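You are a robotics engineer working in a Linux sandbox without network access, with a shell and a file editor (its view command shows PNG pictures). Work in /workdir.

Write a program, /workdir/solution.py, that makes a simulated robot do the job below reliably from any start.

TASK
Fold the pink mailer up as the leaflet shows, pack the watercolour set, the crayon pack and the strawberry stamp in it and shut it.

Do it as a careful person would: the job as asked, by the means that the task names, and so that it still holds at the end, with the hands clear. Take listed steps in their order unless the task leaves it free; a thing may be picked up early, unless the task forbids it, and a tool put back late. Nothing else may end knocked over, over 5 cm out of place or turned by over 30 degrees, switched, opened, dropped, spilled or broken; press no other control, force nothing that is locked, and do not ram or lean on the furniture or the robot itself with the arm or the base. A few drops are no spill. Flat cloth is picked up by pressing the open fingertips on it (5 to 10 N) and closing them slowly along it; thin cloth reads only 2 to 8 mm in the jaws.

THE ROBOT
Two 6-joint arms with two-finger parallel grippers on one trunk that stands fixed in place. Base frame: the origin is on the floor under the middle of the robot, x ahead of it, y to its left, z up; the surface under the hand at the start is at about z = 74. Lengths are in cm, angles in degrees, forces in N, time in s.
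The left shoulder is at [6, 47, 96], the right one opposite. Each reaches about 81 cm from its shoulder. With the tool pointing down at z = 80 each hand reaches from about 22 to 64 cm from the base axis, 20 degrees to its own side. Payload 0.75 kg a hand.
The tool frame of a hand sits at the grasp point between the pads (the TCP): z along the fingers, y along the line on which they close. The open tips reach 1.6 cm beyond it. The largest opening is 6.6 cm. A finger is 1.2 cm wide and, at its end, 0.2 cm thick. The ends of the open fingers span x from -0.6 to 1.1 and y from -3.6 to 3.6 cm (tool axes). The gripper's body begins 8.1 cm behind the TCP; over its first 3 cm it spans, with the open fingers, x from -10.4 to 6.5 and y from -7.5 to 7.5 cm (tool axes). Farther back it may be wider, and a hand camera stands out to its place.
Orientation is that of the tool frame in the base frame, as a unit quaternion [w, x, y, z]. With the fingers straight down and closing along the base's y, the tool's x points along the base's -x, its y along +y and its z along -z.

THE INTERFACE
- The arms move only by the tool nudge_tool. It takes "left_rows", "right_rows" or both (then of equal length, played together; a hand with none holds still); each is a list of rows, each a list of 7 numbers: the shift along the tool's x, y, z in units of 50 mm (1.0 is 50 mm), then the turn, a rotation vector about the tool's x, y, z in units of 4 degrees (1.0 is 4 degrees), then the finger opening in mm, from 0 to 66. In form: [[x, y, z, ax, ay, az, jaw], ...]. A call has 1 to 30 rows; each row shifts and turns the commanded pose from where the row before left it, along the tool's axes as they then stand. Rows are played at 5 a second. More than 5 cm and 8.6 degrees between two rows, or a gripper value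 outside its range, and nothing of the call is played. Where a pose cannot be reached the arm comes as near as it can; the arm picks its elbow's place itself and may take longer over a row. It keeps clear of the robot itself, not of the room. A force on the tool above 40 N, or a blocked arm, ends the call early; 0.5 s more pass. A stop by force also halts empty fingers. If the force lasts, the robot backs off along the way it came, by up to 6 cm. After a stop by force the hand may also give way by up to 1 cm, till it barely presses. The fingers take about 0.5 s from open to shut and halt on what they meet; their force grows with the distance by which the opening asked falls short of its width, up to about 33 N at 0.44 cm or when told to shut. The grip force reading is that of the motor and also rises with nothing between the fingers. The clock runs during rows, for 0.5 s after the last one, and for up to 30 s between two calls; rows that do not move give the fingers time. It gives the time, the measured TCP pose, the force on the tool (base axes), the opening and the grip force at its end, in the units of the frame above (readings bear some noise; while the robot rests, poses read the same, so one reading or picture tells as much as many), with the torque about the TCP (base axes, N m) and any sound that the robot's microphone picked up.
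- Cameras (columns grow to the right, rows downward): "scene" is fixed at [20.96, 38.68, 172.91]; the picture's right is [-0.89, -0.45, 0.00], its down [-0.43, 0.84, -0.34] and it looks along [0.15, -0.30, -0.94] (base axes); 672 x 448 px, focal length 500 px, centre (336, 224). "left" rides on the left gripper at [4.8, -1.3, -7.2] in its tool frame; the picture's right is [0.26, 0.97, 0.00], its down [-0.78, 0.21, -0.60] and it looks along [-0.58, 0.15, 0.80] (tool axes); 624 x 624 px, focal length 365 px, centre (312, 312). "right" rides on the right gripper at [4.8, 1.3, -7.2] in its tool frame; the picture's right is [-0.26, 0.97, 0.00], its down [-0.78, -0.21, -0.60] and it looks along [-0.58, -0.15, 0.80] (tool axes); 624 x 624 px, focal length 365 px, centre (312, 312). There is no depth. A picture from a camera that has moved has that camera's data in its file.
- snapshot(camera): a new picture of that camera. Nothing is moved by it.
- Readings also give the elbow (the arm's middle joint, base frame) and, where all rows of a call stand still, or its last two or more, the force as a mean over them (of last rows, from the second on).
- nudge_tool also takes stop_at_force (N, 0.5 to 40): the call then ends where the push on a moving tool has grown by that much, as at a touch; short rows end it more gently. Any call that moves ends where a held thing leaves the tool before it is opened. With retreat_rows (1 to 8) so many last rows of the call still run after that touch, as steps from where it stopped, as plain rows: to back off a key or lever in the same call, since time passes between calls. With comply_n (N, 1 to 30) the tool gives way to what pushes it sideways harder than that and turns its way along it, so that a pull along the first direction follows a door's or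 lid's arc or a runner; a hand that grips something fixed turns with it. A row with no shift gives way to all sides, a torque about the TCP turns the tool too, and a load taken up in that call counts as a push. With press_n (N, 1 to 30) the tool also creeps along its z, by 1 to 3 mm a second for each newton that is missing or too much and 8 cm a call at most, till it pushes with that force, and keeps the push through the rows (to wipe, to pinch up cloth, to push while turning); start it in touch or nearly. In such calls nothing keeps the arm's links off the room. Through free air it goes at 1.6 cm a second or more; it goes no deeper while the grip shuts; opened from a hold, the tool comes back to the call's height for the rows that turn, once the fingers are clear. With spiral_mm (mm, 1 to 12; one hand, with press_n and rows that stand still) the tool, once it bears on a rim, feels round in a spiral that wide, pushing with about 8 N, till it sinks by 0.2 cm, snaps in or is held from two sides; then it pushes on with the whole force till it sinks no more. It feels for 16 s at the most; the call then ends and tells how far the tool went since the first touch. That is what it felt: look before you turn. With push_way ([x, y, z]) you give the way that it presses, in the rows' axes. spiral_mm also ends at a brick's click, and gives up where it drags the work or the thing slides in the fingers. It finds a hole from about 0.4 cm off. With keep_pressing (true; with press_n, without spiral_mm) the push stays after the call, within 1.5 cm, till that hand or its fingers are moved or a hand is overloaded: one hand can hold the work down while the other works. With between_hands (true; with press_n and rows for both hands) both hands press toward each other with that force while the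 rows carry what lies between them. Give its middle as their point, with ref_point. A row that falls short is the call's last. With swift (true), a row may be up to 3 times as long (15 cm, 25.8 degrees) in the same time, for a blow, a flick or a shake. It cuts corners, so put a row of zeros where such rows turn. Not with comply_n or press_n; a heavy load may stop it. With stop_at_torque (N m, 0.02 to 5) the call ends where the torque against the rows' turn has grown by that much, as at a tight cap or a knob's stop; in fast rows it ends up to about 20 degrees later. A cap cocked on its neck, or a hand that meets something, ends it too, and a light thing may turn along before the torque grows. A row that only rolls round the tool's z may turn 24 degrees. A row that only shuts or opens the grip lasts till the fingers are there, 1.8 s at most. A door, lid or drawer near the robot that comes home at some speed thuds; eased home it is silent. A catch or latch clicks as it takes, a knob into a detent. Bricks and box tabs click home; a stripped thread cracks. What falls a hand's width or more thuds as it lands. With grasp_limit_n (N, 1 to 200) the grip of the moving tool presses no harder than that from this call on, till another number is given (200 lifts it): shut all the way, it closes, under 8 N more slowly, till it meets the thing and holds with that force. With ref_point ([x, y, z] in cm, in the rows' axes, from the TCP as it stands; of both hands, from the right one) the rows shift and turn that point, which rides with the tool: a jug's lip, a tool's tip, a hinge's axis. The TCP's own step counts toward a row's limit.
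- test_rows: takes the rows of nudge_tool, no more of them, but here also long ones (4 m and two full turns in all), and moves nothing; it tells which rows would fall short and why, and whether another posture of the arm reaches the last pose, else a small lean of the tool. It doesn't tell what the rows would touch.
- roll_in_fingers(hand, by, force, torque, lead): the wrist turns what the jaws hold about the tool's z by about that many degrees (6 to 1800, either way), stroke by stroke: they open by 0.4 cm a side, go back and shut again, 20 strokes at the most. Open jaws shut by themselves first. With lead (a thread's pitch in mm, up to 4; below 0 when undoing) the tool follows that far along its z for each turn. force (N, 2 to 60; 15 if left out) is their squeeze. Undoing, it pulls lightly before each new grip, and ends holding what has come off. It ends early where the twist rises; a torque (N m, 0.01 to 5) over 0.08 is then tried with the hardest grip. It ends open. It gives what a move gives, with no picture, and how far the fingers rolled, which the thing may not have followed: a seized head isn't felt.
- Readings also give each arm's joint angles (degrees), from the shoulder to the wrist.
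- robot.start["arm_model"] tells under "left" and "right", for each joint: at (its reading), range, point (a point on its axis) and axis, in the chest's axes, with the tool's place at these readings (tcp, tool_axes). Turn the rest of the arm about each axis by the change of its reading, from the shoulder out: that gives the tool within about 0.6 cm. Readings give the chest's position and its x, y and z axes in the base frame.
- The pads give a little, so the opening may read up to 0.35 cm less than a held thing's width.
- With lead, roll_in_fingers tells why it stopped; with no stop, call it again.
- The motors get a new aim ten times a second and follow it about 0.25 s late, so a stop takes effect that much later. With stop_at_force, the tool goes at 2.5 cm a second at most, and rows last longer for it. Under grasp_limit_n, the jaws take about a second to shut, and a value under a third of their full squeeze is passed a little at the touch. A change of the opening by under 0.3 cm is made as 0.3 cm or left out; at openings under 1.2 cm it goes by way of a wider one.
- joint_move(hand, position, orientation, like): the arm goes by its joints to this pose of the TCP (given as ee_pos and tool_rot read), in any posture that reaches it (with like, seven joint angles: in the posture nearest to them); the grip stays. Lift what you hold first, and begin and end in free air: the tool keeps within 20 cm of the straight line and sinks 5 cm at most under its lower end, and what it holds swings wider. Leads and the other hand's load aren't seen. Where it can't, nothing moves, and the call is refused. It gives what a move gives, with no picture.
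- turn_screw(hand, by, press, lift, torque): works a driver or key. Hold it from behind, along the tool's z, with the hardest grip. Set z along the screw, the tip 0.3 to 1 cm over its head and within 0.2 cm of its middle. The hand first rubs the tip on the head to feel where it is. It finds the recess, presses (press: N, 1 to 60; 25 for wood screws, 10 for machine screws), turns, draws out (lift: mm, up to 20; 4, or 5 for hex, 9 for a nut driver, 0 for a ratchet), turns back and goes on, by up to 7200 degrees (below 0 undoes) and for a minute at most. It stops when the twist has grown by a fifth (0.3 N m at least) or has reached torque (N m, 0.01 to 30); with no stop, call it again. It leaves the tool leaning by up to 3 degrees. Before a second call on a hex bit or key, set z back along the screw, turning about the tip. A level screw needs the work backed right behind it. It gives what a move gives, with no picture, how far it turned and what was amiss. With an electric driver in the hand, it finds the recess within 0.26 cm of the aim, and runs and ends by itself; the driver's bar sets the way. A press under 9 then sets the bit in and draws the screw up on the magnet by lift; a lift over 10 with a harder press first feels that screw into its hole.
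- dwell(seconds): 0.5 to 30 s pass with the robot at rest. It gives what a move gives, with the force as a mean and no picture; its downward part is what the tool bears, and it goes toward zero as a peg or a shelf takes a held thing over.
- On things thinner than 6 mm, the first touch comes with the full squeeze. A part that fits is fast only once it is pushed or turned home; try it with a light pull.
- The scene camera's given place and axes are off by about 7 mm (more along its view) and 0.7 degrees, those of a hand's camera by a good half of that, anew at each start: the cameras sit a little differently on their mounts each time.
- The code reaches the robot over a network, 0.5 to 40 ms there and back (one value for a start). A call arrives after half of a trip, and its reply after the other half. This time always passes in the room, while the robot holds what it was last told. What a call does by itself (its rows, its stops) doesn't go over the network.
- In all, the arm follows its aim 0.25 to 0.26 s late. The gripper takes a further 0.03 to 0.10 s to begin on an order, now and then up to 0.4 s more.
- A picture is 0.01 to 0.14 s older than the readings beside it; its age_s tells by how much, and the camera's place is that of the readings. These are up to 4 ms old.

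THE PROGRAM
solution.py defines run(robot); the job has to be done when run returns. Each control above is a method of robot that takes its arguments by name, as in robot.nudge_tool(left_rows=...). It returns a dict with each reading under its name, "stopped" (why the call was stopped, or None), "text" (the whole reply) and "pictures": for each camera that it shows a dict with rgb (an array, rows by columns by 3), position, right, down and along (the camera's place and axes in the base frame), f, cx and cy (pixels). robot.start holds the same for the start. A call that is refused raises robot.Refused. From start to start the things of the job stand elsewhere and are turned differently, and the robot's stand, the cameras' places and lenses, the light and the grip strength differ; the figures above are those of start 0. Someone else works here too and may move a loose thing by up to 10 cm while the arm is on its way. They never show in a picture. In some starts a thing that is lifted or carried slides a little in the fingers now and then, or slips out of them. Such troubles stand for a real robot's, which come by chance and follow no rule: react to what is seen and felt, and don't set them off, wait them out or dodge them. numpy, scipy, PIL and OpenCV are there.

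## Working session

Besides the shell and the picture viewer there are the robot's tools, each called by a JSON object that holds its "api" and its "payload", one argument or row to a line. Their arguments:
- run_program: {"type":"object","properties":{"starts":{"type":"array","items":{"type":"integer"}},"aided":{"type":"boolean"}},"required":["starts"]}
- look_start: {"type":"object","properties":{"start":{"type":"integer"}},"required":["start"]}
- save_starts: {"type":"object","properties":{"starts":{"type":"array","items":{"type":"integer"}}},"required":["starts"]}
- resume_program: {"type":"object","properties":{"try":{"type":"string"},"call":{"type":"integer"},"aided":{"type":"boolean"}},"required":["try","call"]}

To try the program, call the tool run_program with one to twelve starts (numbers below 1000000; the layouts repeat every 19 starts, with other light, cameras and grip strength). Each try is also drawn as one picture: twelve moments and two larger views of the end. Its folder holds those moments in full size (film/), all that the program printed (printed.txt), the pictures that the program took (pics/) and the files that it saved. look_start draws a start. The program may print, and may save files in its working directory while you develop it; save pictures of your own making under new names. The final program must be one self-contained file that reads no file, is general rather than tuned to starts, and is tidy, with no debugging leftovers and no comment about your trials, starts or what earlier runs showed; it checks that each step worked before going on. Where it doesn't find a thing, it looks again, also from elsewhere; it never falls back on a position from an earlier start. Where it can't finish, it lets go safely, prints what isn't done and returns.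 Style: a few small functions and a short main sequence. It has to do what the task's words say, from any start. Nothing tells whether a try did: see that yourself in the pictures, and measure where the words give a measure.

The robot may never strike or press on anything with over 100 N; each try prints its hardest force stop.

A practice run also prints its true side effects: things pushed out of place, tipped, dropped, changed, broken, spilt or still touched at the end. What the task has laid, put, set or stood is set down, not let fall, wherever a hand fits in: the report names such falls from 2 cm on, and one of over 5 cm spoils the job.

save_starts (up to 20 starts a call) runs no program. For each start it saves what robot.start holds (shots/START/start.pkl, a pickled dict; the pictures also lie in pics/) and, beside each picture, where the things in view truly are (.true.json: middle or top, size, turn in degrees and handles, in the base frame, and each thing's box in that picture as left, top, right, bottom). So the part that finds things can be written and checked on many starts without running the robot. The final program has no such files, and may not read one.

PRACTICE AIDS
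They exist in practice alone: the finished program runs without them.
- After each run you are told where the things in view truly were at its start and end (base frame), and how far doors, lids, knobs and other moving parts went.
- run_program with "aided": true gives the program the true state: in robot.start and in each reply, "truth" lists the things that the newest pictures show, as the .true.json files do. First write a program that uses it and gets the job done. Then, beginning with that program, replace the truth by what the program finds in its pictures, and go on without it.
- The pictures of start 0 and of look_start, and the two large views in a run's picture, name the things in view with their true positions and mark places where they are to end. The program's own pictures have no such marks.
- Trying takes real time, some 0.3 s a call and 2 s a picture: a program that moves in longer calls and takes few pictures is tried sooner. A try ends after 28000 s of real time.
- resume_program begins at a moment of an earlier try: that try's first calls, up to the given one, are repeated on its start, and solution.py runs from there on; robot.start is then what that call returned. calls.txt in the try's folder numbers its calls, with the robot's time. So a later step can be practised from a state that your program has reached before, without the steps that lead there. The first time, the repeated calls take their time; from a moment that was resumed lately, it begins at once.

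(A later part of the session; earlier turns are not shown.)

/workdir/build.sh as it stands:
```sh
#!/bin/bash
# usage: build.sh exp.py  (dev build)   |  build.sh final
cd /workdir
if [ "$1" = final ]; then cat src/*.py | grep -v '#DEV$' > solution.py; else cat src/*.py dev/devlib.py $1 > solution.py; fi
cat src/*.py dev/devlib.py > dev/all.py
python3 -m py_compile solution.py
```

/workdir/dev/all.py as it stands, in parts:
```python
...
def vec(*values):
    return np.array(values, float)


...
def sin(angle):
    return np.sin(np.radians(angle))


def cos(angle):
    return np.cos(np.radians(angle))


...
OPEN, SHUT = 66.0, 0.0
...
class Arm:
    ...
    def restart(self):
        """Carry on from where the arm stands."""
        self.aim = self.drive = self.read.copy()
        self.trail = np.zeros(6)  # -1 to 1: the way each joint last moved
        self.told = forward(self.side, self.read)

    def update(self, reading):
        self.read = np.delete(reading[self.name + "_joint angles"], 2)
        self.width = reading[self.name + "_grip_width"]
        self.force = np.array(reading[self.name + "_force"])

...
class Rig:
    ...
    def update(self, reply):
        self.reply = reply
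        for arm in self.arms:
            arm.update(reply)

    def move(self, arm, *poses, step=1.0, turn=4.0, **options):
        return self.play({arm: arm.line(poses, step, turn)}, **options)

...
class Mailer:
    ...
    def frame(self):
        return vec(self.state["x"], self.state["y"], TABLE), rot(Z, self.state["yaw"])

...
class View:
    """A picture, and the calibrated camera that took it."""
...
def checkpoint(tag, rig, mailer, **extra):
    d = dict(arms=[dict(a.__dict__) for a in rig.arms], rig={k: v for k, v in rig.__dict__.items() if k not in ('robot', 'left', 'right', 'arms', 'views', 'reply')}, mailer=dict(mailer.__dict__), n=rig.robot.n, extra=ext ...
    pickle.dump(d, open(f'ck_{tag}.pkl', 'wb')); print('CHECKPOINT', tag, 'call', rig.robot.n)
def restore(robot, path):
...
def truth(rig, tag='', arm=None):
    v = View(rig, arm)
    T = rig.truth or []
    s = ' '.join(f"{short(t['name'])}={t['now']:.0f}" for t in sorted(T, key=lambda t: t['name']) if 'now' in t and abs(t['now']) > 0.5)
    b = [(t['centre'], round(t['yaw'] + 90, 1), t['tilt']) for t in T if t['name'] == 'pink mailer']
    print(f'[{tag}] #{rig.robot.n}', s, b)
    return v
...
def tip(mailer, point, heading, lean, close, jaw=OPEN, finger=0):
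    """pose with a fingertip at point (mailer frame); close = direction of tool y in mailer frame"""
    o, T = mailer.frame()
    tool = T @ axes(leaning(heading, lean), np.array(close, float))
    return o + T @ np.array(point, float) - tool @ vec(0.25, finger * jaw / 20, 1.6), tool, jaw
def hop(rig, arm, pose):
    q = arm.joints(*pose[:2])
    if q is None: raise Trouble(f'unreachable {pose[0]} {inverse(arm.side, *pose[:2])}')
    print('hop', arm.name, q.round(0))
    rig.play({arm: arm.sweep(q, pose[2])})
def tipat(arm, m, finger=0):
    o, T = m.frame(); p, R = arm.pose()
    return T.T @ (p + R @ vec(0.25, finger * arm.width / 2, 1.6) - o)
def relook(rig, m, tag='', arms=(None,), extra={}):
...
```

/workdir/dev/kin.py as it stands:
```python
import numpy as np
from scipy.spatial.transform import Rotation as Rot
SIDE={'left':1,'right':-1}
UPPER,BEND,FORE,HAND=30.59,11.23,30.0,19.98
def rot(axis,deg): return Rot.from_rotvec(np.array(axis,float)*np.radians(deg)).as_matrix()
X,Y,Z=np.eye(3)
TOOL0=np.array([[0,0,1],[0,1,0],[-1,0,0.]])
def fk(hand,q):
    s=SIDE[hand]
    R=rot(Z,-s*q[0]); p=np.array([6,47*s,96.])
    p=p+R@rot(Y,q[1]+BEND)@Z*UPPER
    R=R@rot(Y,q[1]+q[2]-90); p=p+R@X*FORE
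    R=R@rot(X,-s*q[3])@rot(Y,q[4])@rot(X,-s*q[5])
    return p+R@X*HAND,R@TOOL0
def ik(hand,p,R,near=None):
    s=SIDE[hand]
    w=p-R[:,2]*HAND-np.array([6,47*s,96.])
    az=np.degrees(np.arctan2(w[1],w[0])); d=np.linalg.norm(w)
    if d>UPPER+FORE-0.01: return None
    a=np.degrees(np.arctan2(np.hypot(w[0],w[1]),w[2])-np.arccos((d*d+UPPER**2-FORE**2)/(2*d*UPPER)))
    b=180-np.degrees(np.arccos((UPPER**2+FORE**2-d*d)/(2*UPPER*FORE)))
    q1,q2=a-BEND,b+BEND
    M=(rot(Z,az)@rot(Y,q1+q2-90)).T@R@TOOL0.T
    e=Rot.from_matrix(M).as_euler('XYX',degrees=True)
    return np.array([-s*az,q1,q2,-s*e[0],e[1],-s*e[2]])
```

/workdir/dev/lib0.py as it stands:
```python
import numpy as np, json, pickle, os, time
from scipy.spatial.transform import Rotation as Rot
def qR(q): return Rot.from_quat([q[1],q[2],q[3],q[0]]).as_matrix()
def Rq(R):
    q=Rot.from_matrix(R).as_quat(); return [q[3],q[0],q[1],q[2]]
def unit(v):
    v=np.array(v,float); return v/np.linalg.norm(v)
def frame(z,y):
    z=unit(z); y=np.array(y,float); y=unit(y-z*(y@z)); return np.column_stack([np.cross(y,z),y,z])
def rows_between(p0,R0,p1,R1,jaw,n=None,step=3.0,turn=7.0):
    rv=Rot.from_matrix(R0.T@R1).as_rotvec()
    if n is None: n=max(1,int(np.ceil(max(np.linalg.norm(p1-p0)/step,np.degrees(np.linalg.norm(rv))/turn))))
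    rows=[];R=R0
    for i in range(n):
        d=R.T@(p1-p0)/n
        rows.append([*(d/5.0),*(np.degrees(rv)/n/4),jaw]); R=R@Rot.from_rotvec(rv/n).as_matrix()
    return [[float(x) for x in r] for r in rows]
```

```bash
cd /workdir && cat dev/devlib.py dev/e1.py dev/e2.py; ls runs; ls start0/pics
```

```text
import pickle, os, sys, time
np.set_printoptions(precision=2, suppress=True, linewidth=200)
class Counted:
    def __init__(self, robot, n=0):
        self._r, self.n, self.start, self.Refused = robot, n, robot.start, robot.Refused
    def __getattr__(self, name):
        f = getattr(self._r, name)
        def g(**k):
            self.n += 1
            return f(**k)
        return g
def checkpoint(tag, rig, mailer, **extra):
    d = dict(arms=[dict(a.__dict__) for a in rig.arms], rig={k: v for k, v in rig.__dict__.items() if k not in ('robot', 'left', 'right', 'arms', 'views', 'reply')}, mailer=dict(mailer.__dict__), n=rig.robot.n, extra=extra)
    pickle.dump(d, open(f'ck_{tag}.pkl', 'wb')); print('CHECKPOINT', tag, 'call', rig.robot.n)
def restore(robot, path):
    d = pickle.load(open(path, 'rb'))
    rig = Rig.__new__(Rig); rig.__dict__.update(d['rig']); rig.robot = Counted(robot, d['n']) if robot else None
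    rig.arms = []
    for a in d['arms']:
        arm = Arm.__new__(Arm); arm.__dict__.update(a); rig.arms.append(arm)
    rig.left, rig.right = rig.arms
    m = Mailer(0, 0, 0); m.__dict__.update(d['mailer'])
    return rig, m
def overlay(view, mailer, name=None):
    im = view.rgb.copy()
    for o in mailer.outlines():
        o = in_front(o, view)
        if len(o) > 2: cv2.polylines(im, [np.round(np.clip(view.project(o), -3e3, 3e3) * 8).astype(np.int32)], True, (0, 255, 0), 1, cv2.LINE_AA, 3)
    if name: cv2.imwrite(name, im[..., ::-1])
    return im
def dump_views(name, views, mailer):
    pickle.dump(([dict({k: v for k, v in v.__dict__.items() if k not in ('rig', 'arm')}, armname=v.arm.name if v.arm else None) for v in views], dict(mailer.state)), open(name, 'wb'))
def load_views(name, rig):
    ds, st = pickle.load(open(name, 'rb')); out = []
    for d in ds:
        v = View.__new__(View); v.__dict__.update(d); v.rig = rig; v.arm = getattr(rig, d['armname']) if d['armname'] else None; out.append(v)
    m = Mailer(0, 0, 0); m.state.update(st)
    return out, m
def short(n):
    w = n.replace('pink mailer', '').split()
    return ''.join(x[0] for x in w).upper() if len(w) > 1 else (w[0] if w else 'box')
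def truth(rig, tag='', arm=None):
    v = View(rig, arm)
    T = rig.truth or []
    s = ' '.join(f"{short(t['name'])}={t['now']:.0f}" for t in sorted(T, key=lambda t: t['name']) if 'now' in t and abs(t['now']) > 0.5)
    b = [(t['centre'], round(t['yaw'] + 90, 1), t['tilt']) for t in T if t['name'] == 'pink mailer']
    print(f'[{tag}] #{rig.robot.n}', s, b)
    return v
def where(rig, mailer, tag=''):
    o, T = mailer.frame()
    print(f'  ({tag})', *[f"{a.name[0]} at {T.T @ (a.pose()[0] - o)} miss {T.T @ (a.pose()[0] - a.goal()[0])} F {a.force} w {a.width}" for a in rig.arms], [l for l in rig.reply['text'].split('\n') if 'sound' in l or 'click' in l or 'heard' in l])
def tip(mailer, point, heading, lean, close, jaw=OPEN, finger=0):
    """pose with a fingertip at point (mailer frame); close = direction of tool y in mailer frame"""
    o, T = mailer.frame()
    tool = T @ axes(leaning(heading, lean), np.array(close, float))
    return o + T @ np.array(point, float) - tool @ vec(0.25, finger * jaw / 20, 1.6), tool, jaw
def hop(rig, arm, pose):
    q = arm.joints(*pose[:2])
    if q is None: raise Trouble(f'unreachable {pose[0]} {inverse(arm.side, *pose[:2])}')
    print('hop', arm.name, q.round(0))
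    rig.play({arm: arm.sweep(q, pose[2])})
def tipat(arm, m, finger=0):
    o, T = m.frame(); p, R = arm.pose()
    return T.T @ (p + R @ vec(0.25, finger * arm.width / 2, 1.6) - o)
def relook(rig, m, tag='', arms=(None,), extra={}):
    vs = [truth(rig, tag, a) for a in arms]
    for t in rig.truth or []:
        if 'now' in t:
            w = t['name'].replace('pink mailer ', '').split(); s = {'left': 1, 'right': -1}.get(w[0])
            key = {'front ear': 'front ear', 'back ear': 'back ear', 'lid wing': 'wing', 'outer wall': 'outer', 'wall top': 'top', 'inner wall': 'inner'}.get(' '.join(w[1:])) if s else None
            key = (key, s) if s else {'front wall': 'front', 'back wall': 'back', 'lid': 'lid'}.get(' '.join(w), 'tuck')
            m.state[key] = t['now']
    e = fit_mailer(vs, m, {'x': 1, 'y': 1, 'yaw': 3, **extra}, (12, 8, 4))
    print('    fit', len(e), np.median(np.abs(e)).round(2), np.round([m.state[k] for k in ('x', 'y', 'yaw', *extra)], 2))
    return vs
def run(robot):
    rig = Rig(Counted(robot))
    t=time.time()
    try:
        mailer = get_ready(rig)
    finally:
        dump_views('calib.pkl', rig.views, Mailer(0,0,0))
    dump_views('calib.pkl', rig.views, mailer)
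    print(time.time()-t)
    truth(rig)
    checkpoint('ready', rig, mailer)
def run(robot):
    rig, m = restore(robot, '/workdir/runs/005_start5/ck_ready.pkl')
    L, R = rig.arms
    for a in rig.arms: a.sag = np.zeros(3); a.drive = a.aim
    R.sag = vec(0, .5, .6); L.sag = vec(.1, .2, .1)
    hop(rig, R, tip(m, (0, -6, 8), 80, 25, (-1, 0, 0)))
    rig.move(R, tip(m, (0, -6, 2), 80, 25, (-1, 0, 0)))
    rig.move(R, tip(m, (0, -6, -0.4), 80, 25, (-1, 0, 0)), step=0.5)
    first = True
    for lean, jaw, over in ((55, 66, 0.3), (45, 66, 0.6), (35, 66, 0.6), (25, 66, 0.6), (50, 0, 0.6), (38, 0, 0.6), (28, 0, 1.0), (55, 66, 0.6), (45, 30, 0.6)):
        S = lambda v, z: tip(m, (0, v, z), -90, lean, (0, 1, -1), jaw, 1)
        if first: hop(rig, L, S(27, 8)); first = False
        rig.move(L, S(26.5, 1.5)); relook(rig, m, f'---- {lean} {jaw} {over}')
        e = 24.87 - over
        rig.move(L, S(26.2, 0), S(e, 0), step=0.4); print(tipat(L, m, 1), L.force)
        rig.move(L, S(e, 0.7), S(e - 0.1, 1.5), step=0.3); print(tipat(L, m, 1), L.force); truth(rig, 'lifted')
        rig.move(L, S(26.5, 1.5))
002_start0
003_start0
004_start11
005_start5
006_start5
007_start5
008_start5
009_start5
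000_left.json
000_left.png
000_right.json
000_right.png
000_scene.json
000_scene.png
```

View /workdir/start0/pics/000_scene.png

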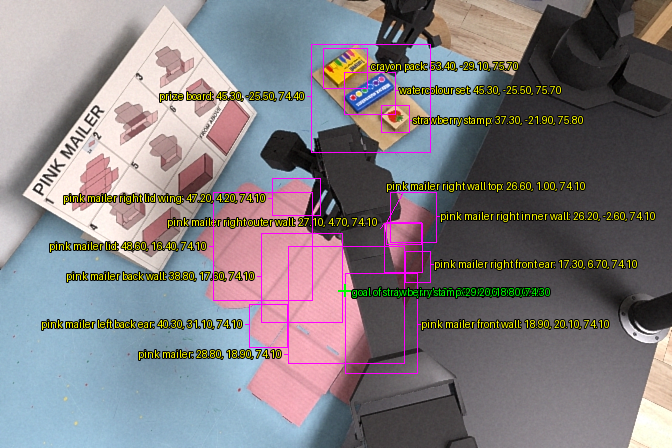

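```bash
cd /workdir && ls pics dev runs/009_start5 runs/009_start5/film; python3 -c "
import json
for s in range(19):
    d=json.load(open(f'shots/{s}/'+[f for f in __import__('os').listdir(f'shots/{s}') if 'scene.true' in f][0])) if any('scene.true' in f for f in __import__('os').listdir(f'shots/{s}')) else None
    if s==0: print(d)
"; ls shots/0 shots/0/pics
```

```text
dev:
all.py
devlib.py
e1.py
e2.py
fit0.py
fit1.py
fit2.py
geo1.py
kin.py
lib0.py
mont.py
ortho.py

pics:

runs/009_start5:
calls.txt
film
film.png
pics
printed.txt
solution.py

runs/009_start5/film:
00_68s.png
01_78s.png
02_85s.png
03_92s.png
04_98s.png
05_105s.png
06_112s.png
07_119s.png
08_125s.png
09_133s.png
10_139s.png
11_144s.png
None
shots/0:
pics
start.pkl

shots/0/pics:
000_left.json
000_left.png
000_left.true.json
000_right.json
000_right.png
000_right.true.json
000_scene.json
000_scene.png
000_scene.true.json
```

```bash
cd /workdir && cat > dev/e3.py <<'EOF'
def run(robot):
    rig, m = restore(robot, '/workdir/runs/005_start5/ck_ready.pkl')
    L, R = rig.arms
    for a in rig.arms: a.sag = np.zeros(3); a.drive = a.aim
    R.sag = vec(0, .5, .6); L.sag = vec(.1, .2, .1)
    print(m.frame())
    hop(rig, R, tip(m, (0, -6, 8), 80, 25, (-1, 0, 0)))
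    rig.move(R, tip(m, (0, -6, 2), 80, 25, (-1, 0, 0)))
    rig.move(R, tip(m, (0, -6, -0.4), 80, 25, (-1, 0, 0)), step=0.5)
    checkpoint('hold', rig, m)
    lean = 45
    S = lambda v, z: tip(m, (0, v, z), -90, lean, (0, 1, -1), OPEN, 1)
    A = lambda r, a: S(10.83 + r * cos(a), r * sin(a))
    hop(rig, L, S(27, 8))
    rig.move(L, S(26.5, 1.5)); relook(rig, m, 'start')
    e = 24.87 - 0.6
    for k in range(2):
        rig.move(L, S(26.2, 0), S(e, 0), step=0.4); print(tipat(L, m, 1), L.force)
        rig.move(L, S(e, 0.7), S(e - 0.1, 1.5), S(e - 0.3, 2.5), step=0.3); print(tipat(L, m, 1), L.force); truth(rig, 'lifted')
        rig.move(L, S(26.5, 2)); truth(rig, 'released')
    rig.move(L, S(26.2, 0.05), S(23, 0.05), S(21, 1), step=0.4); print(tipat(L, m, 1), L.force); truth(rig, 'under')
    rig.move(L, A(8, 20), A(6, 35), step=0.5); print(tipat(L, m, 1), L.force); truth(rig, 'under')
    last = 35
    for a in (50, 70, 90, 110, 130):
        rig.move(L, *[A(6, b) for b in np.arange(last, a + 1, 5)], step=0.6); print(tipat(L, m, 1), L.force); truth(rig, f'at {a}')
        last = max(a - 60, 15)
        rig.move(L, *[A(6, b) for b in np.arange(a, last - 1, -5)], step=0.6); print(tipat(L, m, 1), L.force); truth(rig, f'back {last}')
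    robot.dwell(seconds=20); truth(rig, 'later')
EOF
./build.sh dev/e3.py
```

```text
(no output)
```

{"api": "resume_program", "payload": {
  "try": "005_start5",
  "call": 34,
  "aided": true
}}

```text
start 5: the program ran to its end; ended at 157 s after 42 calls; force stops 0; side effects: prize is still touched; prize left side is still touched; picture: runs/010_start5/film.png
truly, at the start (base frame, cm): pink mailer middle [31.0, 2.2, 74.1], turned -102.0 degrees; watercolour set middle [52.5, -29.1, 75.7], turned -86.0 degrees; pink mailer inside top [31.4, 2.2, 74.3], turned -102.0 degrees; crayon pack middle [43.7, -30.0, 75.7], turned -81.0 degrees; strawberry stamp middle [61.2, -28.2, 75.8], turned -79.0 degrees; pink mailer back wall middle [40.9, 0.1, 74.1], turned to -0.0 degrees (shut 90.0, open 0.0); pink mailer left outer wall middle [34.1, 16.2, 74.1], turned to 0.0 degrees (shut 90.0, open 0.0); pink mailer left back ear middle [43.6, 13.3, 74.1], turned to 0.0 degrees (shut 90.0, open 0.0); pink mailer front wall middle [21.2, 4.4, 74.1], turned to 0.0 degrees (shut 90.0, open 0.0); pink mailer left wall top middle [34.8, 19.8, 74.1], turned to 0.0 degrees (shut 90.0, open 0.0); pink mailer lid middle [50.5, -2.0, 74.1], turned to 0.0 degrees (shut 90.0, open 0.0); pink mailer right outer wall middle [28.0, -11.7, 74.1], turned to 0.0 degrees (shut 90.0, open 0.0); pink mailer right back ear middle [37.9, -13.1, 74.1], turned to 0.0 degrees (shut 90.0, open 0.0); pink mailer left front ear middle [24.2, 17.5, 74.1], turned to -0.0 degrees (shut 90.0, open 0.0); pink mailer left lid wing middle [53.2, 10.0, 74.1], turned to 0.0 degrees (shut 90.0, open 0.0); pink mailer left inner wall middle [35.6, 23.4, 74.1], turned to 0.0 degrees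 (shut 90.0, open 0.0)
truly, at the end (base frame, cm): pink mailer middle [31.5, 2.7, 74.1], turned -103.0 degrees; watercolour set middle [52.5, -29.1, 75.7], turned -86.0 degrees; pink mailer inside top [31.9, 2.6, 74.3], turned -103.0 degrees; crayon pack middle [43.7, -30.0, 75.7], turned -81.0 degrees; strawberry stamp middle [61.2, -28.2, 75.8], turned -79.0 degrees; pink mailer left inner wall middle [34.9, 17.0, 84.3], turned to -1.4 degrees (shut 90.0, open 0.0); pink mailer left wall top middle [34.6, 15.6, 80.9], turned to -1.3 degrees (shut 90.0, open 0.0); pink mailer left outer wall middle [34.3, 14.4, 77.4], turned to 70.3 degrees (shut 90.0, open 0.0); pink mailer right outer wall middle [28.3, -11.1, 74.2], turned to 0.0 degrees (shut 90.0, open 0.0); pink mailer right wall top middle [27.4, -14.8, 74.2], turned to -0.0 degrees (shut 90.0, open 0.0); pink mailer front wall middle [21.8, 5.0, 74.2], turned to 0.1 degrees (shut 90.0, open 0.0); pink mailer right front ear middle [18.8, -8.1, 74.2], turned to 0.0 degrees (shut 90.0, open 0.0); pink mailer back wall middle [41.3, 0.4, 74.2], turned to -0.0 degrees (shut 90.0, open 0.0); pink mailer right back ear middle [38.1, -12.7, 74.2], turned to 0.0 degrees (shut 90.0, open 0.0); pink mailer left front ear middle [25.0, 18.2, 74.2], turned to -0.0 degrees (shut 90.0, open 0.0); pink mailer left back ear middle [44.3, 13.6, 74.2], turned to 0.2 degrees (shut 90.0, open 0.0)
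truly, parts that move: pink mailer back wall turns from 90 (shut) to 0 (open) degrees: -0 at the start, -0 to -0 on the way, -0 at the end; pink mailer left outer wall turns from 90 (shut) to 0 (open) degrees: 0 at the start, 0 to 127.1 on the way, 70.3 at the end; pink mailer left back ear turns from 90 (shut) to 0 (open) degrees: 0 at the start, 0 to 0.2 on the way, 0.2 at the end; pink mailer front wall turns from 90 (shut) to 0 (open) degrees: 0 at the start, 0 to 0.1 on the way, 0.1 at the end; pink mailer left wall top turns from 90 (shut) to 0 (open) degrees: 0 at the start, -14.4 to 5.8 on the way, -1.3 at the end; pink mailer lid turns from 90 (shut) to 0 (open) degrees: 0 at the start, 0 to 0 on the way, -0 at the end; pink mailer right outer wall turns from 90 (shut) to 0 (open) degrees: 0 at the start, 0 to 0 on the way, 0 at the end; pink mailer right back ear turns from 90 (shut) to 0 (open) degrees: 0 at the start, 0 to 0 on the way, 0 at the end
(array([30.74,  1.9 , 74.  ]), array([[ 0.98,  0.22,  0.  ],
       [-0.22,  0.98,  0.  ],
       [ 0.  ,  0.  ,  1.  ]]))
hop right [ 60.  23. 107.  10.  23. -20.]
CHECKPOINT hold call 37
hop left [ 10.  18. 121.  55.  59. -43.]
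[start] #40  [([31.3, 2.7, 74.1], -12.0, 0)]
    fit 198 0.05 [ 31.02   2.29 -12.88]
[ 0.22 24.91 -0.02] [-3.7 12.7 10.8]
[ 0.05 23.85  2.51] [ 9.4 -1.3 -8.7]
[lifted] #43 LIW=1 LWT=1 [([31.4, 2.7, 74.1], -13.0, 0)]
[released] #45 LIW=1 LWT=1 [([31.4, 2.7, 74.1], -13.0, 0)]
[ 0.26 24.41  0.  ] [-1.9  2.9  3.4]
[-0.06 23.95  2.53] [ 7.9 -2.3 -9.9]
[lifted] #48 LIW=4 LOW=9 LWT=5 [([31.4, 2.7, 74.1], -13.0, 0)]
[released] #50 LIW=1 LWT=1 [([31.4, 2.7, 74.1], -13.0, 0)]
[ 0.06 21.07  1.01] [-1.3  2.7 -6.9]
[under] #52 LIW=5 LOW=10 LWT=6 [([31.5, 2.6, 74.1], -13.0, 0)]
[ 0.06 16.13  3.31] [-0.4  4.2 -7.4]
[under] #54 LIW=1 LOW=35 LWT=2 [([31.5, 2.6, 74.1], -13.0, 0)]
[ 0.03 15.04  4.47] [-0.8  2.9 -7.5]
[at 50] #56 LIW=-1 LOW=48 [([31.5, 2.6, 74.1], -13.0, 0)]
[ 0.12 16.81  1.71] [ 4.4 -1.5  2.8]
[back 15] #58 LIW=2 LOW=28 LWT=2 [([31.5, 2.6, 74.1], -14.0, 0)]
[ 0.09 13.2   5.57] [-1.6  3.9 -7. ]
[at 70] #60 LIW=1 LOW=69 LWT=1 [([31.5, 2.7, 74.1], -13.0, 0)]
[ 0.15 16.78  1.59] [ 3.1 -1.5  4.1]
[back 15] #62 LIW=1 LOW=31 LWT=1 [([31.5, 2.7, 74.1], -13.0, 0)]
[ 0.1  11.27  6.13] [-6.3  7.   1.7]
[at 90] #64 LIW=1 [([31.5, 2.7, 74.1], -13.0, 0)]
[ 0.05 16.08  3.15] [ 2.6 -2.1  4.6]
[back 30] #66 LIW=1 LOW=40 LWT=1 [([31.5, 2.7, 74.1], -13.0, 0)]
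[0.26 9.23 5.7 ] [-7.7  9.5  3.6]
[at 110] #68 LIW=-3 LOW=107 LWT=-4 [([31.5, 2.7, 74.1], -13.0, 0)]
[ 0.09 14.89  4.76] [ 1.7 -1.3  3.2]
[back 50] #70 LIW=-1 LOW=51 LWT=-1 [([31.5, 2.7, 74.1], -13.0, 0)]
[0.26 7.46 4.79] [-7.3 10.   6.3]
[at 130] #72 LIW=-13 LOW=127 LWT=-14 [([31.5, 2.7, 74.1], -13.0, 0)]
[ 0.1  13.15  5.68] [ 8.9 -6.  -6.1]
[back 70] #74 LIW=-1 LOW=70 LWT=-1 [([31.5, 2.7, 74.1], -13.0, 0)]
[later] #75 LIW=-1 LOW=70 LWT=-1 [([31.5, 2.7, 74.1], -13.0, 0)]
```

```bash
cd /workdir && cat > dev/e4.py <<'EOF'
def run(robot):
    rig, m = restore(robot, '/workdir/runs/010_start5/ck_hold.pkl')
    L, R = rig.arms
    rig.robot.n = 75
    L.update(robot.start) if 'left_joint angles' in robot.start else rig.update(rig.robot.dwell(seconds=0.5))
    L.restart(); L.jaw = OPEN
    m.state.update(x=31.2, y=2.25, yaw=-13.3)
    lean = 45
    S = lambda v, z: tip(m, (0, v, z), -90, lean, (0, 1, -1), OPEN, 1)
    A = lambda r, a: S(10.83 + r * cos(a), r * sin(a))
    def out(a0):
        rig.move(L, *[A(6, b) for b in np.arange(a0, 44, -5)], step=0.8)
        rig.move(L, A(9, 30), A(16, 15), step=1); truth(rig, 'free')
        rig.robot.dwell(seconds=10); truth(rig, 'later')
    def fold(a):
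        rig.move(L, A(16, 8), A(9, 20), A(6, 35), step=1)
        rig.move(L, *[A(6, b) for b in np.arange(35, a + 1, 5)], step=0.8); print(tipat(L, m, 1), L.force); truth(rig, f'at {a}')
    out(70)
    fold(130); rig.robot.dwell(seconds=20); out(130)
    fold(150); out(150)
    fold(165); out(165)
EOF
./build.sh dev/e4.py
```

```text
(no output)
```

{"api": "resume_program", "payload": {
  "try": "010_start5",
  "call": 75,
  "aided": true
}}

```text
start 5: the program ran to its end; ended at 275 s after 30 calls; force stops 1, the hardest at 40 N; side effects: prize is still touched; picture: runs/011_start5/film.png
truly, at the start (base frame, cm): pink mailer middle [31.0, 2.2, 74.1], turned -102.0 degrees; watercolour set middle [52.5, -29.1, 75.7], turned -86.0 degrees; pink mailer inside top [31.4, 2.2, 74.3], turned -102.0 degrees; crayon pack middle [43.7, -30.0, 75.7], turned -81.0 degrees; strawberry stamp middle [61.2, -28.2, 75.8], turned -79.0 degrees; pink mailer back wall middle [40.9, 0.1, 74.1], turned to -0.0 degrees (shut 90.0, open 0.0); pink mailer left outer wall middle [34.1, 16.2, 74.1], turned to 0.0 degrees (shut 90.0, open 0.0); pink mailer left back ear middle [43.6, 13.3, 74.1], turned to 0.0 degrees (shut 90.0, open 0.0); pink mailer front wall middle [21.2, 4.4, 74.1], turned to 0.0 degrees (shut 90.0, open 0.0); pink mailer left wall top middle [34.8, 19.8, 74.1], turned to 0.0 degrees (shut 90.0, open 0.0); pink mailer lid middle [50.5, -2.0, 74.1], turned to 0.0 degrees (shut 90.0, open 0.0); pink mailer right outer wall middle [28.0, -11.7, 74.1], turned to 0.0 degrees (shut 90.0, open 0.0); pink mailer right back ear middle [37.9, -13.1, 74.1], turned to 0.0 degrees (shut 90.0, open 0.0); pink mailer left front ear middle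 [24.2, 17.5, 74.1], turned to -0.0 degrees (shut 90.0, open 0.0); pink mailer left lid wing middle [53.2, 10.0, 74.1], turned to 0.0 degrees (shut 90.0, open 0.0); pink mailer left inner wall middle [35.6, 23.4, 74.1], turned to 0.0 degrees (shut 90.0, open 0.0)
truly, at the end (base frame, cm): pink mailer middle [32.2, 1.8, 74.1], turned -108.0 degrees; watercolour set middle [52.5, -29.1, 75.7], turned -86.0 degrees; pink mailer inside top [32.6, 1.7, 74.3], turned -108.0 degrees; crayon pack middle [43.7, -30.0, 75.7], turned -81.0 degrees; strawberry stamp middle [61.2, -28.2, 75.8], turned -79.0 degrees; pink mailer right outer wall middle [27.8, -11.7, 74.2], turned to 0.3 degrees (shut 90.0, open 0.0); pink mailer front wall middle [22.7, 4.9, 74.2], turned to 0.0 degrees (shut 90.0, open 0.0); pink mailer back wall middle [41.8, -1.3, 74.1], turned to -0.0 degrees (shut 90.0, open 0.0); pink mailer right wall top middle [26.7, -15.3, 74.2], turned to -0.0 degrees (shut 90.0, open 0.0); pink mailer right front ear middle [18.6, -7.9, 74.2], turned to 0.1 degrees (shut 90.0, open 0.0); pink mailer right back ear middle [37.5, -14.1, 74.2], turned to 0.2 degrees (shut 90.0, open 0.0); pink mailer left inner wall middle [36.0, 13.4, 84.9], turned to 1.0 degrees (shut 90.0, open 0.0); pink mailer left wall top middle [35.9, 13.1, 81.2], turned to 1.2 degrees (shut 90.0, open 0.0); pink mailer left outer wall middle [35.7, 12.6, 77.5], turned to 82.2 degrees (shut 90.0, open 0.0); pink mailer left front ear middle [27.0, 17.7, 74.2], turned to 0.2 degrees (shut 90.0, open 0.0); pink mailer right inner wall middle [25.5, -18.8, 74.2], turned to -0.1 degrees (shut 90.0, open 0.0)
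truly, parts that move: pink mailer back wall turns from 90 (shut) to 0 (open) degrees: -0 at the start, -0 to -0 on the way, -0 at the end; pink mailer left outer wall turns from 90 (shut) to 0 (open) degrees: 0 at the start, 0 to 142.4 on the way, 82.2 at the end; pink mailer left back ear turns from 90 (shut) to 0 (open) degrees: 0 at the start, 0 to 0.5 on the way, 0.5 at the end; pink mailer front wall turns from 90 (shut) to 0 (open) degrees: 0 at the start, 0 to 0.1 on the way, 0 at the end; pink mailer left wall top turns from 90 (shut) to 0 (open) degrees: 0 at the start, -14.4 to 5.8 on the way, 1.2 at the end; pink mailer lid turns from 90 (shut) to 0 (open) degrees: 0 at the start, 0 to 0 on the way, -0 at the end; pink mailer right outer wall turns from 90 (shut) to 0 (open) degrees: 0 at the start, 0 to 0.3 on the way, 0.3 at the end; pink mailer right back ear turns from 90 (shut) to 0 (open) degrees: 0 at the start, 0 to 0.2 on the way, 0.2 at the end
[free] #78 LIW=-1 LOW=46 LWT=-1 [([31.5, 2.7, 74.1], -13.0, 0)]
[later] #80 LIW=-1 LOW=46 LWT=-1 [([31.6, 2.7, 74.1], -13.0, 0)]
[0.09 7.3  4.9 ] [-7.3  9.4  4.8]
[at 130] #83 LIW=3 LOW=129 LWT=3 [([31.6, 2.8, 74.1], -13.0, 0)]
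[free] #87 LIW=2 LOW=76 LWT=2 [([31.6, 2.8, 74.1], -13.0, 0)]
[later] #89 LIW=1 LOW=76 LWT=1 [([31.6, 2.8, 74.1], -13.0, 0)]
[0.35 6.09 3.87] [-12.   19.   16.4]
[at 150] #92 LIW=2 LOW=142 LWT=2 [([31.8, 2.6, 74.1], -14.0, 0)]
[free] #95 LIW=1 LOW=80 LWT=2 [([31.8, 2.6, 74.1], -15.0, 0)]
[later] #97 LIW=1 LOW=80 LWT=2 [([31.8, 2.6, 74.1], -15.0, 0)]
SHORT left stopped in row 27 (left hand): the force on the tool passed its limit at 40 N (the readings are from after the stop); the commanded pose is now the measured one []
[0.88 5.75 3.92] [ 5.3 -2.4  4.5]
[at 165] #100 LIW=1 LOW=141 LWT=1 [([32.2, 2.0, 74.1], -18.0, 0)]
[free] #103 LIW=1 LOW=82 [([32.2, 1.8, 74.2], -18.0, 0)]
[later] #105 LIW=1 LOW=82 [([32.2, 1.8, 74.1], -18.0, 0)]
```

```bash
cd /workdir && cat >> dev/devlib.py <<'EOF'
def resume(robot, path, n, jaws=None):
    rig, m = restore(robot, path)
    return rig, m
def ang(rig, name, arms=(None,)):
    for a in arms:
        View(rig, a)
        for t in rig.truth or []:
            if t['name'] == 'pink mailer ' + name: return t['now']
EOF
cat > dev/e5.py <<'EOF'
def run(robot):
    rig, m = restore(robot, '/workdir/runs/010_start5/ck_hold.pkl')
    L, R = rig.arms
    rig.robot.n = 54
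    rig.update(rig.robot.dwell(seconds=0.5))
    L.restart(); L.jaw = OPEN
    m.state.update(x=31.2, y=2.25, yaw=-13.3)
    S = lambda v, z, j=SHUT: tip(m, (0, v, z), -90, 45, (0, 1, -1), j, 1)
    A = lambda r, a, j=SHUT: S(10.83 + r * cos(a), r * sin(a), j)
    W = lambda: (ang(rig, 'left outer wall', (L, None)), rig.reply['time_s'])
    rig.robot.dwell(seconds=5); print('held', W())
    rig.move(L, A(16, 10, OPEN), step=2); rig.move(L, A(16, 5)); print('free', W())
    def trial(a, wait, low=20):
        rig.move(L, A(13, 3), A(6, low), *[A(6, b) for b in np.arange(low + 5, a + 1, 5)], step=1.5)
        if wait: rig.robot.dwell(seconds=wait)
        w = W()
        rig.move(L, *[A(6, b) for b in np.arange(a, low - 1, -10)], A(14, 4), step=2)
        print('fold', a, 'wait', wait, w, 'free', W())
    trial(60, 0); trial(60, 0); trial(60, 5); trial(60, 20)
    trial(90, 0); trial(90, 0);  trial(90, 3); trial(90, 20)
    trial(135, 0); trial(135, 0); trial(135, 3); trial(135, 10); trial(135, 30)
    for i in range(3):
        rig.update(rig.robot.dwell(seconds=30)); print('rest', W())
EOF
./build.sh dev/e5.py
```

```text
(no output)
```

{"api": "resume_program", "payload": {
  "try": "010_start5",
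  "call": 54,
  "aided": true
}}

```text
start 5: the program ran to its end; ended at 409 s after 71 calls; force stops 0; side effects: prize is still touched; picture: runs/012_start5/film.png
truly, at the start (base frame, cm): pink mailer middle [31.0, 2.2, 74.1], turned -102.0 degrees; watercolour set middle [52.5, -29.1, 75.7], turned -86.0 degrees; pink mailer inside top [31.4, 2.2, 74.3], turned -102.0 degrees; crayon pack middle [43.7, -30.0, 75.7], turned -81.0 degrees; strawberry stamp middle [61.2, -28.2, 75.8], turned -79.0 degrees; pink mailer back wall middle [40.9, 0.1, 74.1], turned to -0.0 degrees (shut 90.0, open 0.0); pink mailer left outer wall middle [34.1, 16.2, 74.1], turned to 0.0 degrees (shut 90.0, open 0.0); pink mailer left back ear middle [43.6, 13.3, 74.1], turned to 0.0 degrees (shut 90.0, open 0.0); pink mailer front wall middle [21.2, 4.4, 74.1], turned to 0.0 degrees (shut 90.0, open 0.0); pink mailer left wall top middle [34.8, 19.8, 74.1], turned to 0.0 degrees (shut 90.0, open 0.0); pink mailer lid middle [50.5, -2.0, 74.1], turned to 0.0 degrees (shut 90.0, open 0.0); pink mailer right outer wall middle [28.0, -11.7, 74.1], turned to 0.0 degrees (shut 90.0, open 0.0); pink mailer right back ear middle [37.9, -13.1, 74.1], turned to 0.0 degrees (shut 90.0, open 0.0); pink mailer left front ear middle [24.2, 17.5, 74.1], turned to -0.0 degrees (shut 90.0, open 0.0); pink mailer left lid wing middle [53.2, 10.0, 74.1], turned to 0.0 degrees (shut 90.0, open 0.0); pink mailer left inner wall middle [35.6, 23.4, 74.1], turned to 0.0 degrees (shut 90.0, open 0.0)
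truly, at the end (base frame, cm): pink mailer middle [31.7, 2.8, 74.1], turned -104.0 degrees; watercolour set middle [52.5, -29.1, 75.7], turned -86.0 degrees; pink mailer inside top [32.1, 2.7, 74.3], turned -104.0 degrees; crayon pack middle [43.7, -30.0, 75.7], turned -81.0 degrees; strawberry stamp middle [61.2, -28.2, 75.8], turned -79.0 degrees; pink mailer right outer wall middle [28.2, -11.1, 74.2], turned to 0.0 degrees (shut 90.0, open 0.0); pink mailer front wall middle [22.0, 5.2, 74.2], turned to 0.0 degrees (shut 90.0, open 0.0); pink mailer right wall top middle [27.3, -14.7, 74.2], turned to -0.0 degrees (shut 90.0, open 0.0); pink mailer right front ear middle [18.8, -7.9, 74.2], turned to 0.2 degrees (shut 90.0, open 0.0); pink mailer back wall middle [41.5, 0.3, 74.2], turned to -0.0 degrees (shut 90.0, open 0.0); pink mailer right back ear middle [38.0, -12.8, 74.2], turned to 0.1 degrees (shut 90.0, open 0.0); pink mailer left wall top middle [34.7, 14.8, 81.1], turned to 1.0 degrees (shut 90.0, open 0.0); pink mailer left outer wall middle [34.5, 14.0, 77.5], turned to 76.7 degrees (shut 90.0, open 0.0); pink mailer left inner wall middle [34.9, 15.6, 84.7], turned to 0.8 degrees (shut 90.0, open 0.0); pink mailer right inner wall middle [26.4, -18.3, 74.2], turned to -0.0 degrees (shut 90.0, open 0.0); pink mailer left front ear middle [25.4, 18.3, 74.2], turned to 0.0 degrees (shut 90.0, open 0.0)
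truly, parts that move: pink mailer back wall turns from 90 (shut) to 0 (open) degrees: -0 at the start, -0 to -0 on the way, -0 at the end; pink mailer left outer wall turns from 90 (shut) to 0 (open) degrees: 0 at the start, 0 to 131.4 on the way, 76.7 at the end; pink mailer left back ear turns from 90 (shut) to 0 (open) degrees: 0 at the start, 0 to 0.2 on the way, 0.1 at the end; pink mailer front wall turns from 90 (shut) to 0 (open) degrees: 0 at the start, 0 to 0.1 on the way, 0 at the end; pink mailer left wall top turns from 90 (shut) to 0 (open) degrees: 0 at the start, 0 to 5.8 on the way, 1 at the end; pink mailer lid turns from 90 (shut) to 0 (open) degrees: 0 at the start, 0 to 0 on the way, -0 at the end; pink mailer right outer wall turns from 90 (shut) to 0 (open) degrees: 0 at the start, 0 to 0.2 on the way, 0 at the end; pink mailer right back ear turns from 90 (shut) to 0 (open) degrees: 0 at the start, 0 to 0.2 on the way, 0.1 at the end
held (37.1, 106.4)
free (17.4, 115.3)
fold 60 wait 0 (65.3, 119.1) free (28.8, 121.7)
fold 60 wait 0 (66.5, 125.0) free (30.9, 127.6)
fold 60 wait 5 (68.1, 131.0) free (35.8, 139.1)
fold 60 wait 20 (69.3, 142.5) free (37.3, 165.6)
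fold 90 wait 0 (92.5, 170.2) free (42.8, 173.4)
fold 90 wait 0 (93.0, 178.0) free (45.6, 181.2)
fold 90 wait 3 (93.0, 185.8) free (50.3, 192.5)
fold 90 wait 20 (93.6, 197.0) free (52.2, 220.8)
fold 135 wait 0 (130.1, 227.1) free (63.6, 231.1)
fold 135 wait 0 (130.4, 237.6) free (68.0, 241.6)
fold 135 wait 3 (130.4, 248.0) free (74.2, 255.5)
fold 135 wait 10 (131.4, 261.9) free (76.8, 276.4)
fold 135 wait 30 (131.3, 282.8) free (76.8, 317.3)
rest (76.8, 347.9)
rest (76.7, 378.4)
rest (76.7, 409.0)
```

```bash
cd /workdir && cat dev/ortho.py | head -40; python3 - <<'EOF'
import json
for s in range(19):
    d=json.load(open(f'shots/{s}/pics/000_scene.true.json'))
    if s==0: print(json.dumps(d)[:1500])
    T=d if isinstance(d,list) else d.get('things')
    print(s,[(t['name'][:7],t.get('centre',t.get('top'))[:2],round(t.get('yaw',0))) for t in T if 'now' not in t and t['name'] in('pink mailer','prize board') or 'leaf' in t['name']])
EOF
```

```text
import sys;sys.path.insert(0,'dev')
from kin import *
from lib0 import *
import cv2
log=pickle.load(open('runs/004_start11/log.pkl','rb'))
pics=[(h,r,p[h]) for h,_,_,_,r,p in log if h in p]
def ortho(p,z,c=(32,-2.1),u0=-15,u1=34,v0=-27,v1=27,s=18):
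    U,V=np.meshgrid(u1-np.arange(int((u1-u0)*s))/s,v1-np.arange(int((v1-v0)*s))/s,indexing='ij')
    P=np.stack([U+c[0],V+c[1],np.full_like(U,z)],-1)-p['position']
    d=P@p['along']
    im=cv2.remap(p['rgb'],(p['cx']+p['f']*(P@p['right'])/d).astype('f4'),(p['cy']+p['f']*(P@p['down'])/d).astype('f4'),cv2.INTER_CUBIC)
    im[d<1]=0
    return im
if __name__=='__main__':
    cv2.imwrite('/tmp/m.png',np.hstack([ortho(pics[5][2],74.3),ortho(pics[40][2],74.3)])[...,::-1])
{"time_s": 0.0, "things": [{"name": "pink mailer", "centre": [28.8, 18.9, 74.1], "size": [21.6, 13.3, 0.3], "yaw": -97.0, "tilt": 0, "foot_top_z": [74.0, 74.3], "box": [288, 246, 404, 363]}, {"name": "watercolour set", "centre": [45.3, -25.5, 75.7], "size": [11.0, 5.0, 1.6], "yaw": 64.0, "tilt": 0, "foot_top_z": [74.9, 76.5], "box": [344, 72, 395, 114]}, {"name": "pink mailer inside", "top": [29.2, 18.8, 74.3], "size": [17.2, 10.6], "yaw": -97.0}, {"name": "crayon pack", "centre": [53.4, -29.1, 75.7], "size": [9.2, 5.4, 1.7], "yaw": 69.0, "tilt": 0, "foot_top_z": [74.9, 76.6], "box": [323, 48, 367, 88]}, {"name": "strawberry stamp", "centre": [37.3, -21.9, 75.8], "size": [4.5, 4.5, 1.8], "yaw": 71.0, "tilt": 0, "foot_top_z": [74.9, 76.7], "box": [381, 105, 409, 132]}, {"name": "prize board", "centre": [45.3, -25.5, 74.4], "size": [14.0, 26.0, 0.9], "yaw": 66.0, "tilt": 0, "foot_top_z": [74.0, 74.9], "box": [311, 44, 430, 152]}, {"name": "pink mailer back wall", "centre": [38.8, 17.6, 74.1], "moves": "turns", "axis": [-0.12, -0.99, 0.0], "pivot": [35.4, 18.1, 74.1], "now": -0.0, "shut_open": [90.0, 0.0], "box": [261, 233, 342, 322]}, {"name": "pink mailer right back ear", "centre": [37.0, 4.3, 74.1], "handles": [[36.3, 1.9, 74.1]], "moves": "turns", "axis": [-0.99, 0.12, 0.0], "pivot": [37.6, 7.2, 74.1], "now":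 0.0, "shut_open": [90.0, 0.0]}, {"name": "pink mailer right outer wall", "centre": [27.1, 4.7, 74.1], "moves": "turns", "axis": [-0.99, 0.12, 0.0], "pivot": [27.5, 8.1,
0 [('pink ma', [28.8, 18.9], -97), ('prize b', [45.3, -25.5], 66)]
1 [('pink ma', [37.8, 14.6], -66), ('prize b', [57.0, -29.6], 95)]
2 [('pink ma', [32.1, 14.5], -81), ('prize b', [49.9, -26.8], -73)]
3 [('pink ma', [30.0, 6.0], -115), ('prize b', [42.3, -35.2], 49)]
4 [('pink ma', [29.6, 2.8], -62), ('prize b', [38.8, -34.3], 1)]
5 [('pink ma', [31.0, 2.2], -102)]
6 [('pink ma', [26.9, 7.5], -105), ('prize b', [37.8, -31.4], -175)]
7 [('pink ma', [30.4, 13.6], -61), ('prize b', [40.6, -24.7], -79)]
8 [('pink ma', [27.8, 5.0], -67), ('prize b', [36.2, -31.0], 140)]
9 [('pink ma', [28.3, 14.2], -80), ('prize b', [45.3, -32.4], -27)]
10 [('pink ma', [26.3, 6.4], -68), ('prize b', [44.9, -32.8], 163)]
11 [('pink ma', [32.0, -2.1], -90), ('prize b', [42.5, -29.1], 114)]
12 [('pink ma', [35.2, 18.0], -125)]
13 [('pink ma', [28.5, 3.7], -68), ('prize b', [32.0, -33.8], -99)]
14 [('pink ma', [29.1, 3.0], -109), ('prize b', [39.3, -29.3], -88)]
15 [('pink ma', [28.7, 10.1], -115), ('prize b', [43.6, -28.3], -102)]
16 [('pink ma', [29.3, 2.2], -76)]
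17 [('pink ma', [32.9, 12.6], -81), ('prize b', [39.8, -30.0], 61)]
18 [('pink ma', [37.6, 9.4], -54), ('prize b', [42.2, -26.1], -65)]
```

```bash
cd /workdir && cat > dev/maps.py <<'EOF'
import pickle, numpy as np, cv2, sys
s=2.6
def plan(p):
    X,Y=np.meshgrid(95-np.arange(int(95*s))/s,60-np.arange(int(115*s))/s,indexing='ij')
    P=np.stack([X,Y,np.full_like(X,74)],-1)-p['position']
    d=P@p['along']
    im=cv2.remap(p['rgb'],(p['cx']+p['f']*(P@p['right'])/d).astype('f4'),(p['cy']+p['f']*(P@p['down'])/d).astype('f4'),cv2.INTER_AREA)
    for x in (20,40,60,80): im[int((95-x)*s),::3]=(255,255,0)
    for y in (-40,-20,0,20,40): im[::3,int((60-y)*s)]=(255,255,0) if y else (255,0,0)
    return im
ims=[]
for k in range(19):
    st=pickle.load(open(f'shots/{k}/start.pkl','rb'))
    p={a:(np.array(b) if isinstance(b,(list,tuple)) else b) for a,b in st['pictures']['scene'].items()}
    im=plan(p); cv2.putText(im,str(k),(3,18),0,0.7,(255,0,0),2); ims.append(im)
ims.append(ims[0]*0)
cv2.imwrite('/tmp/m.png',np.vstack([np.hstack(ims[i:i+5]) for i in range(0,20,5)])[...,::-1])
EOF
python3 dev/maps.py
```

```text
(no output)
```

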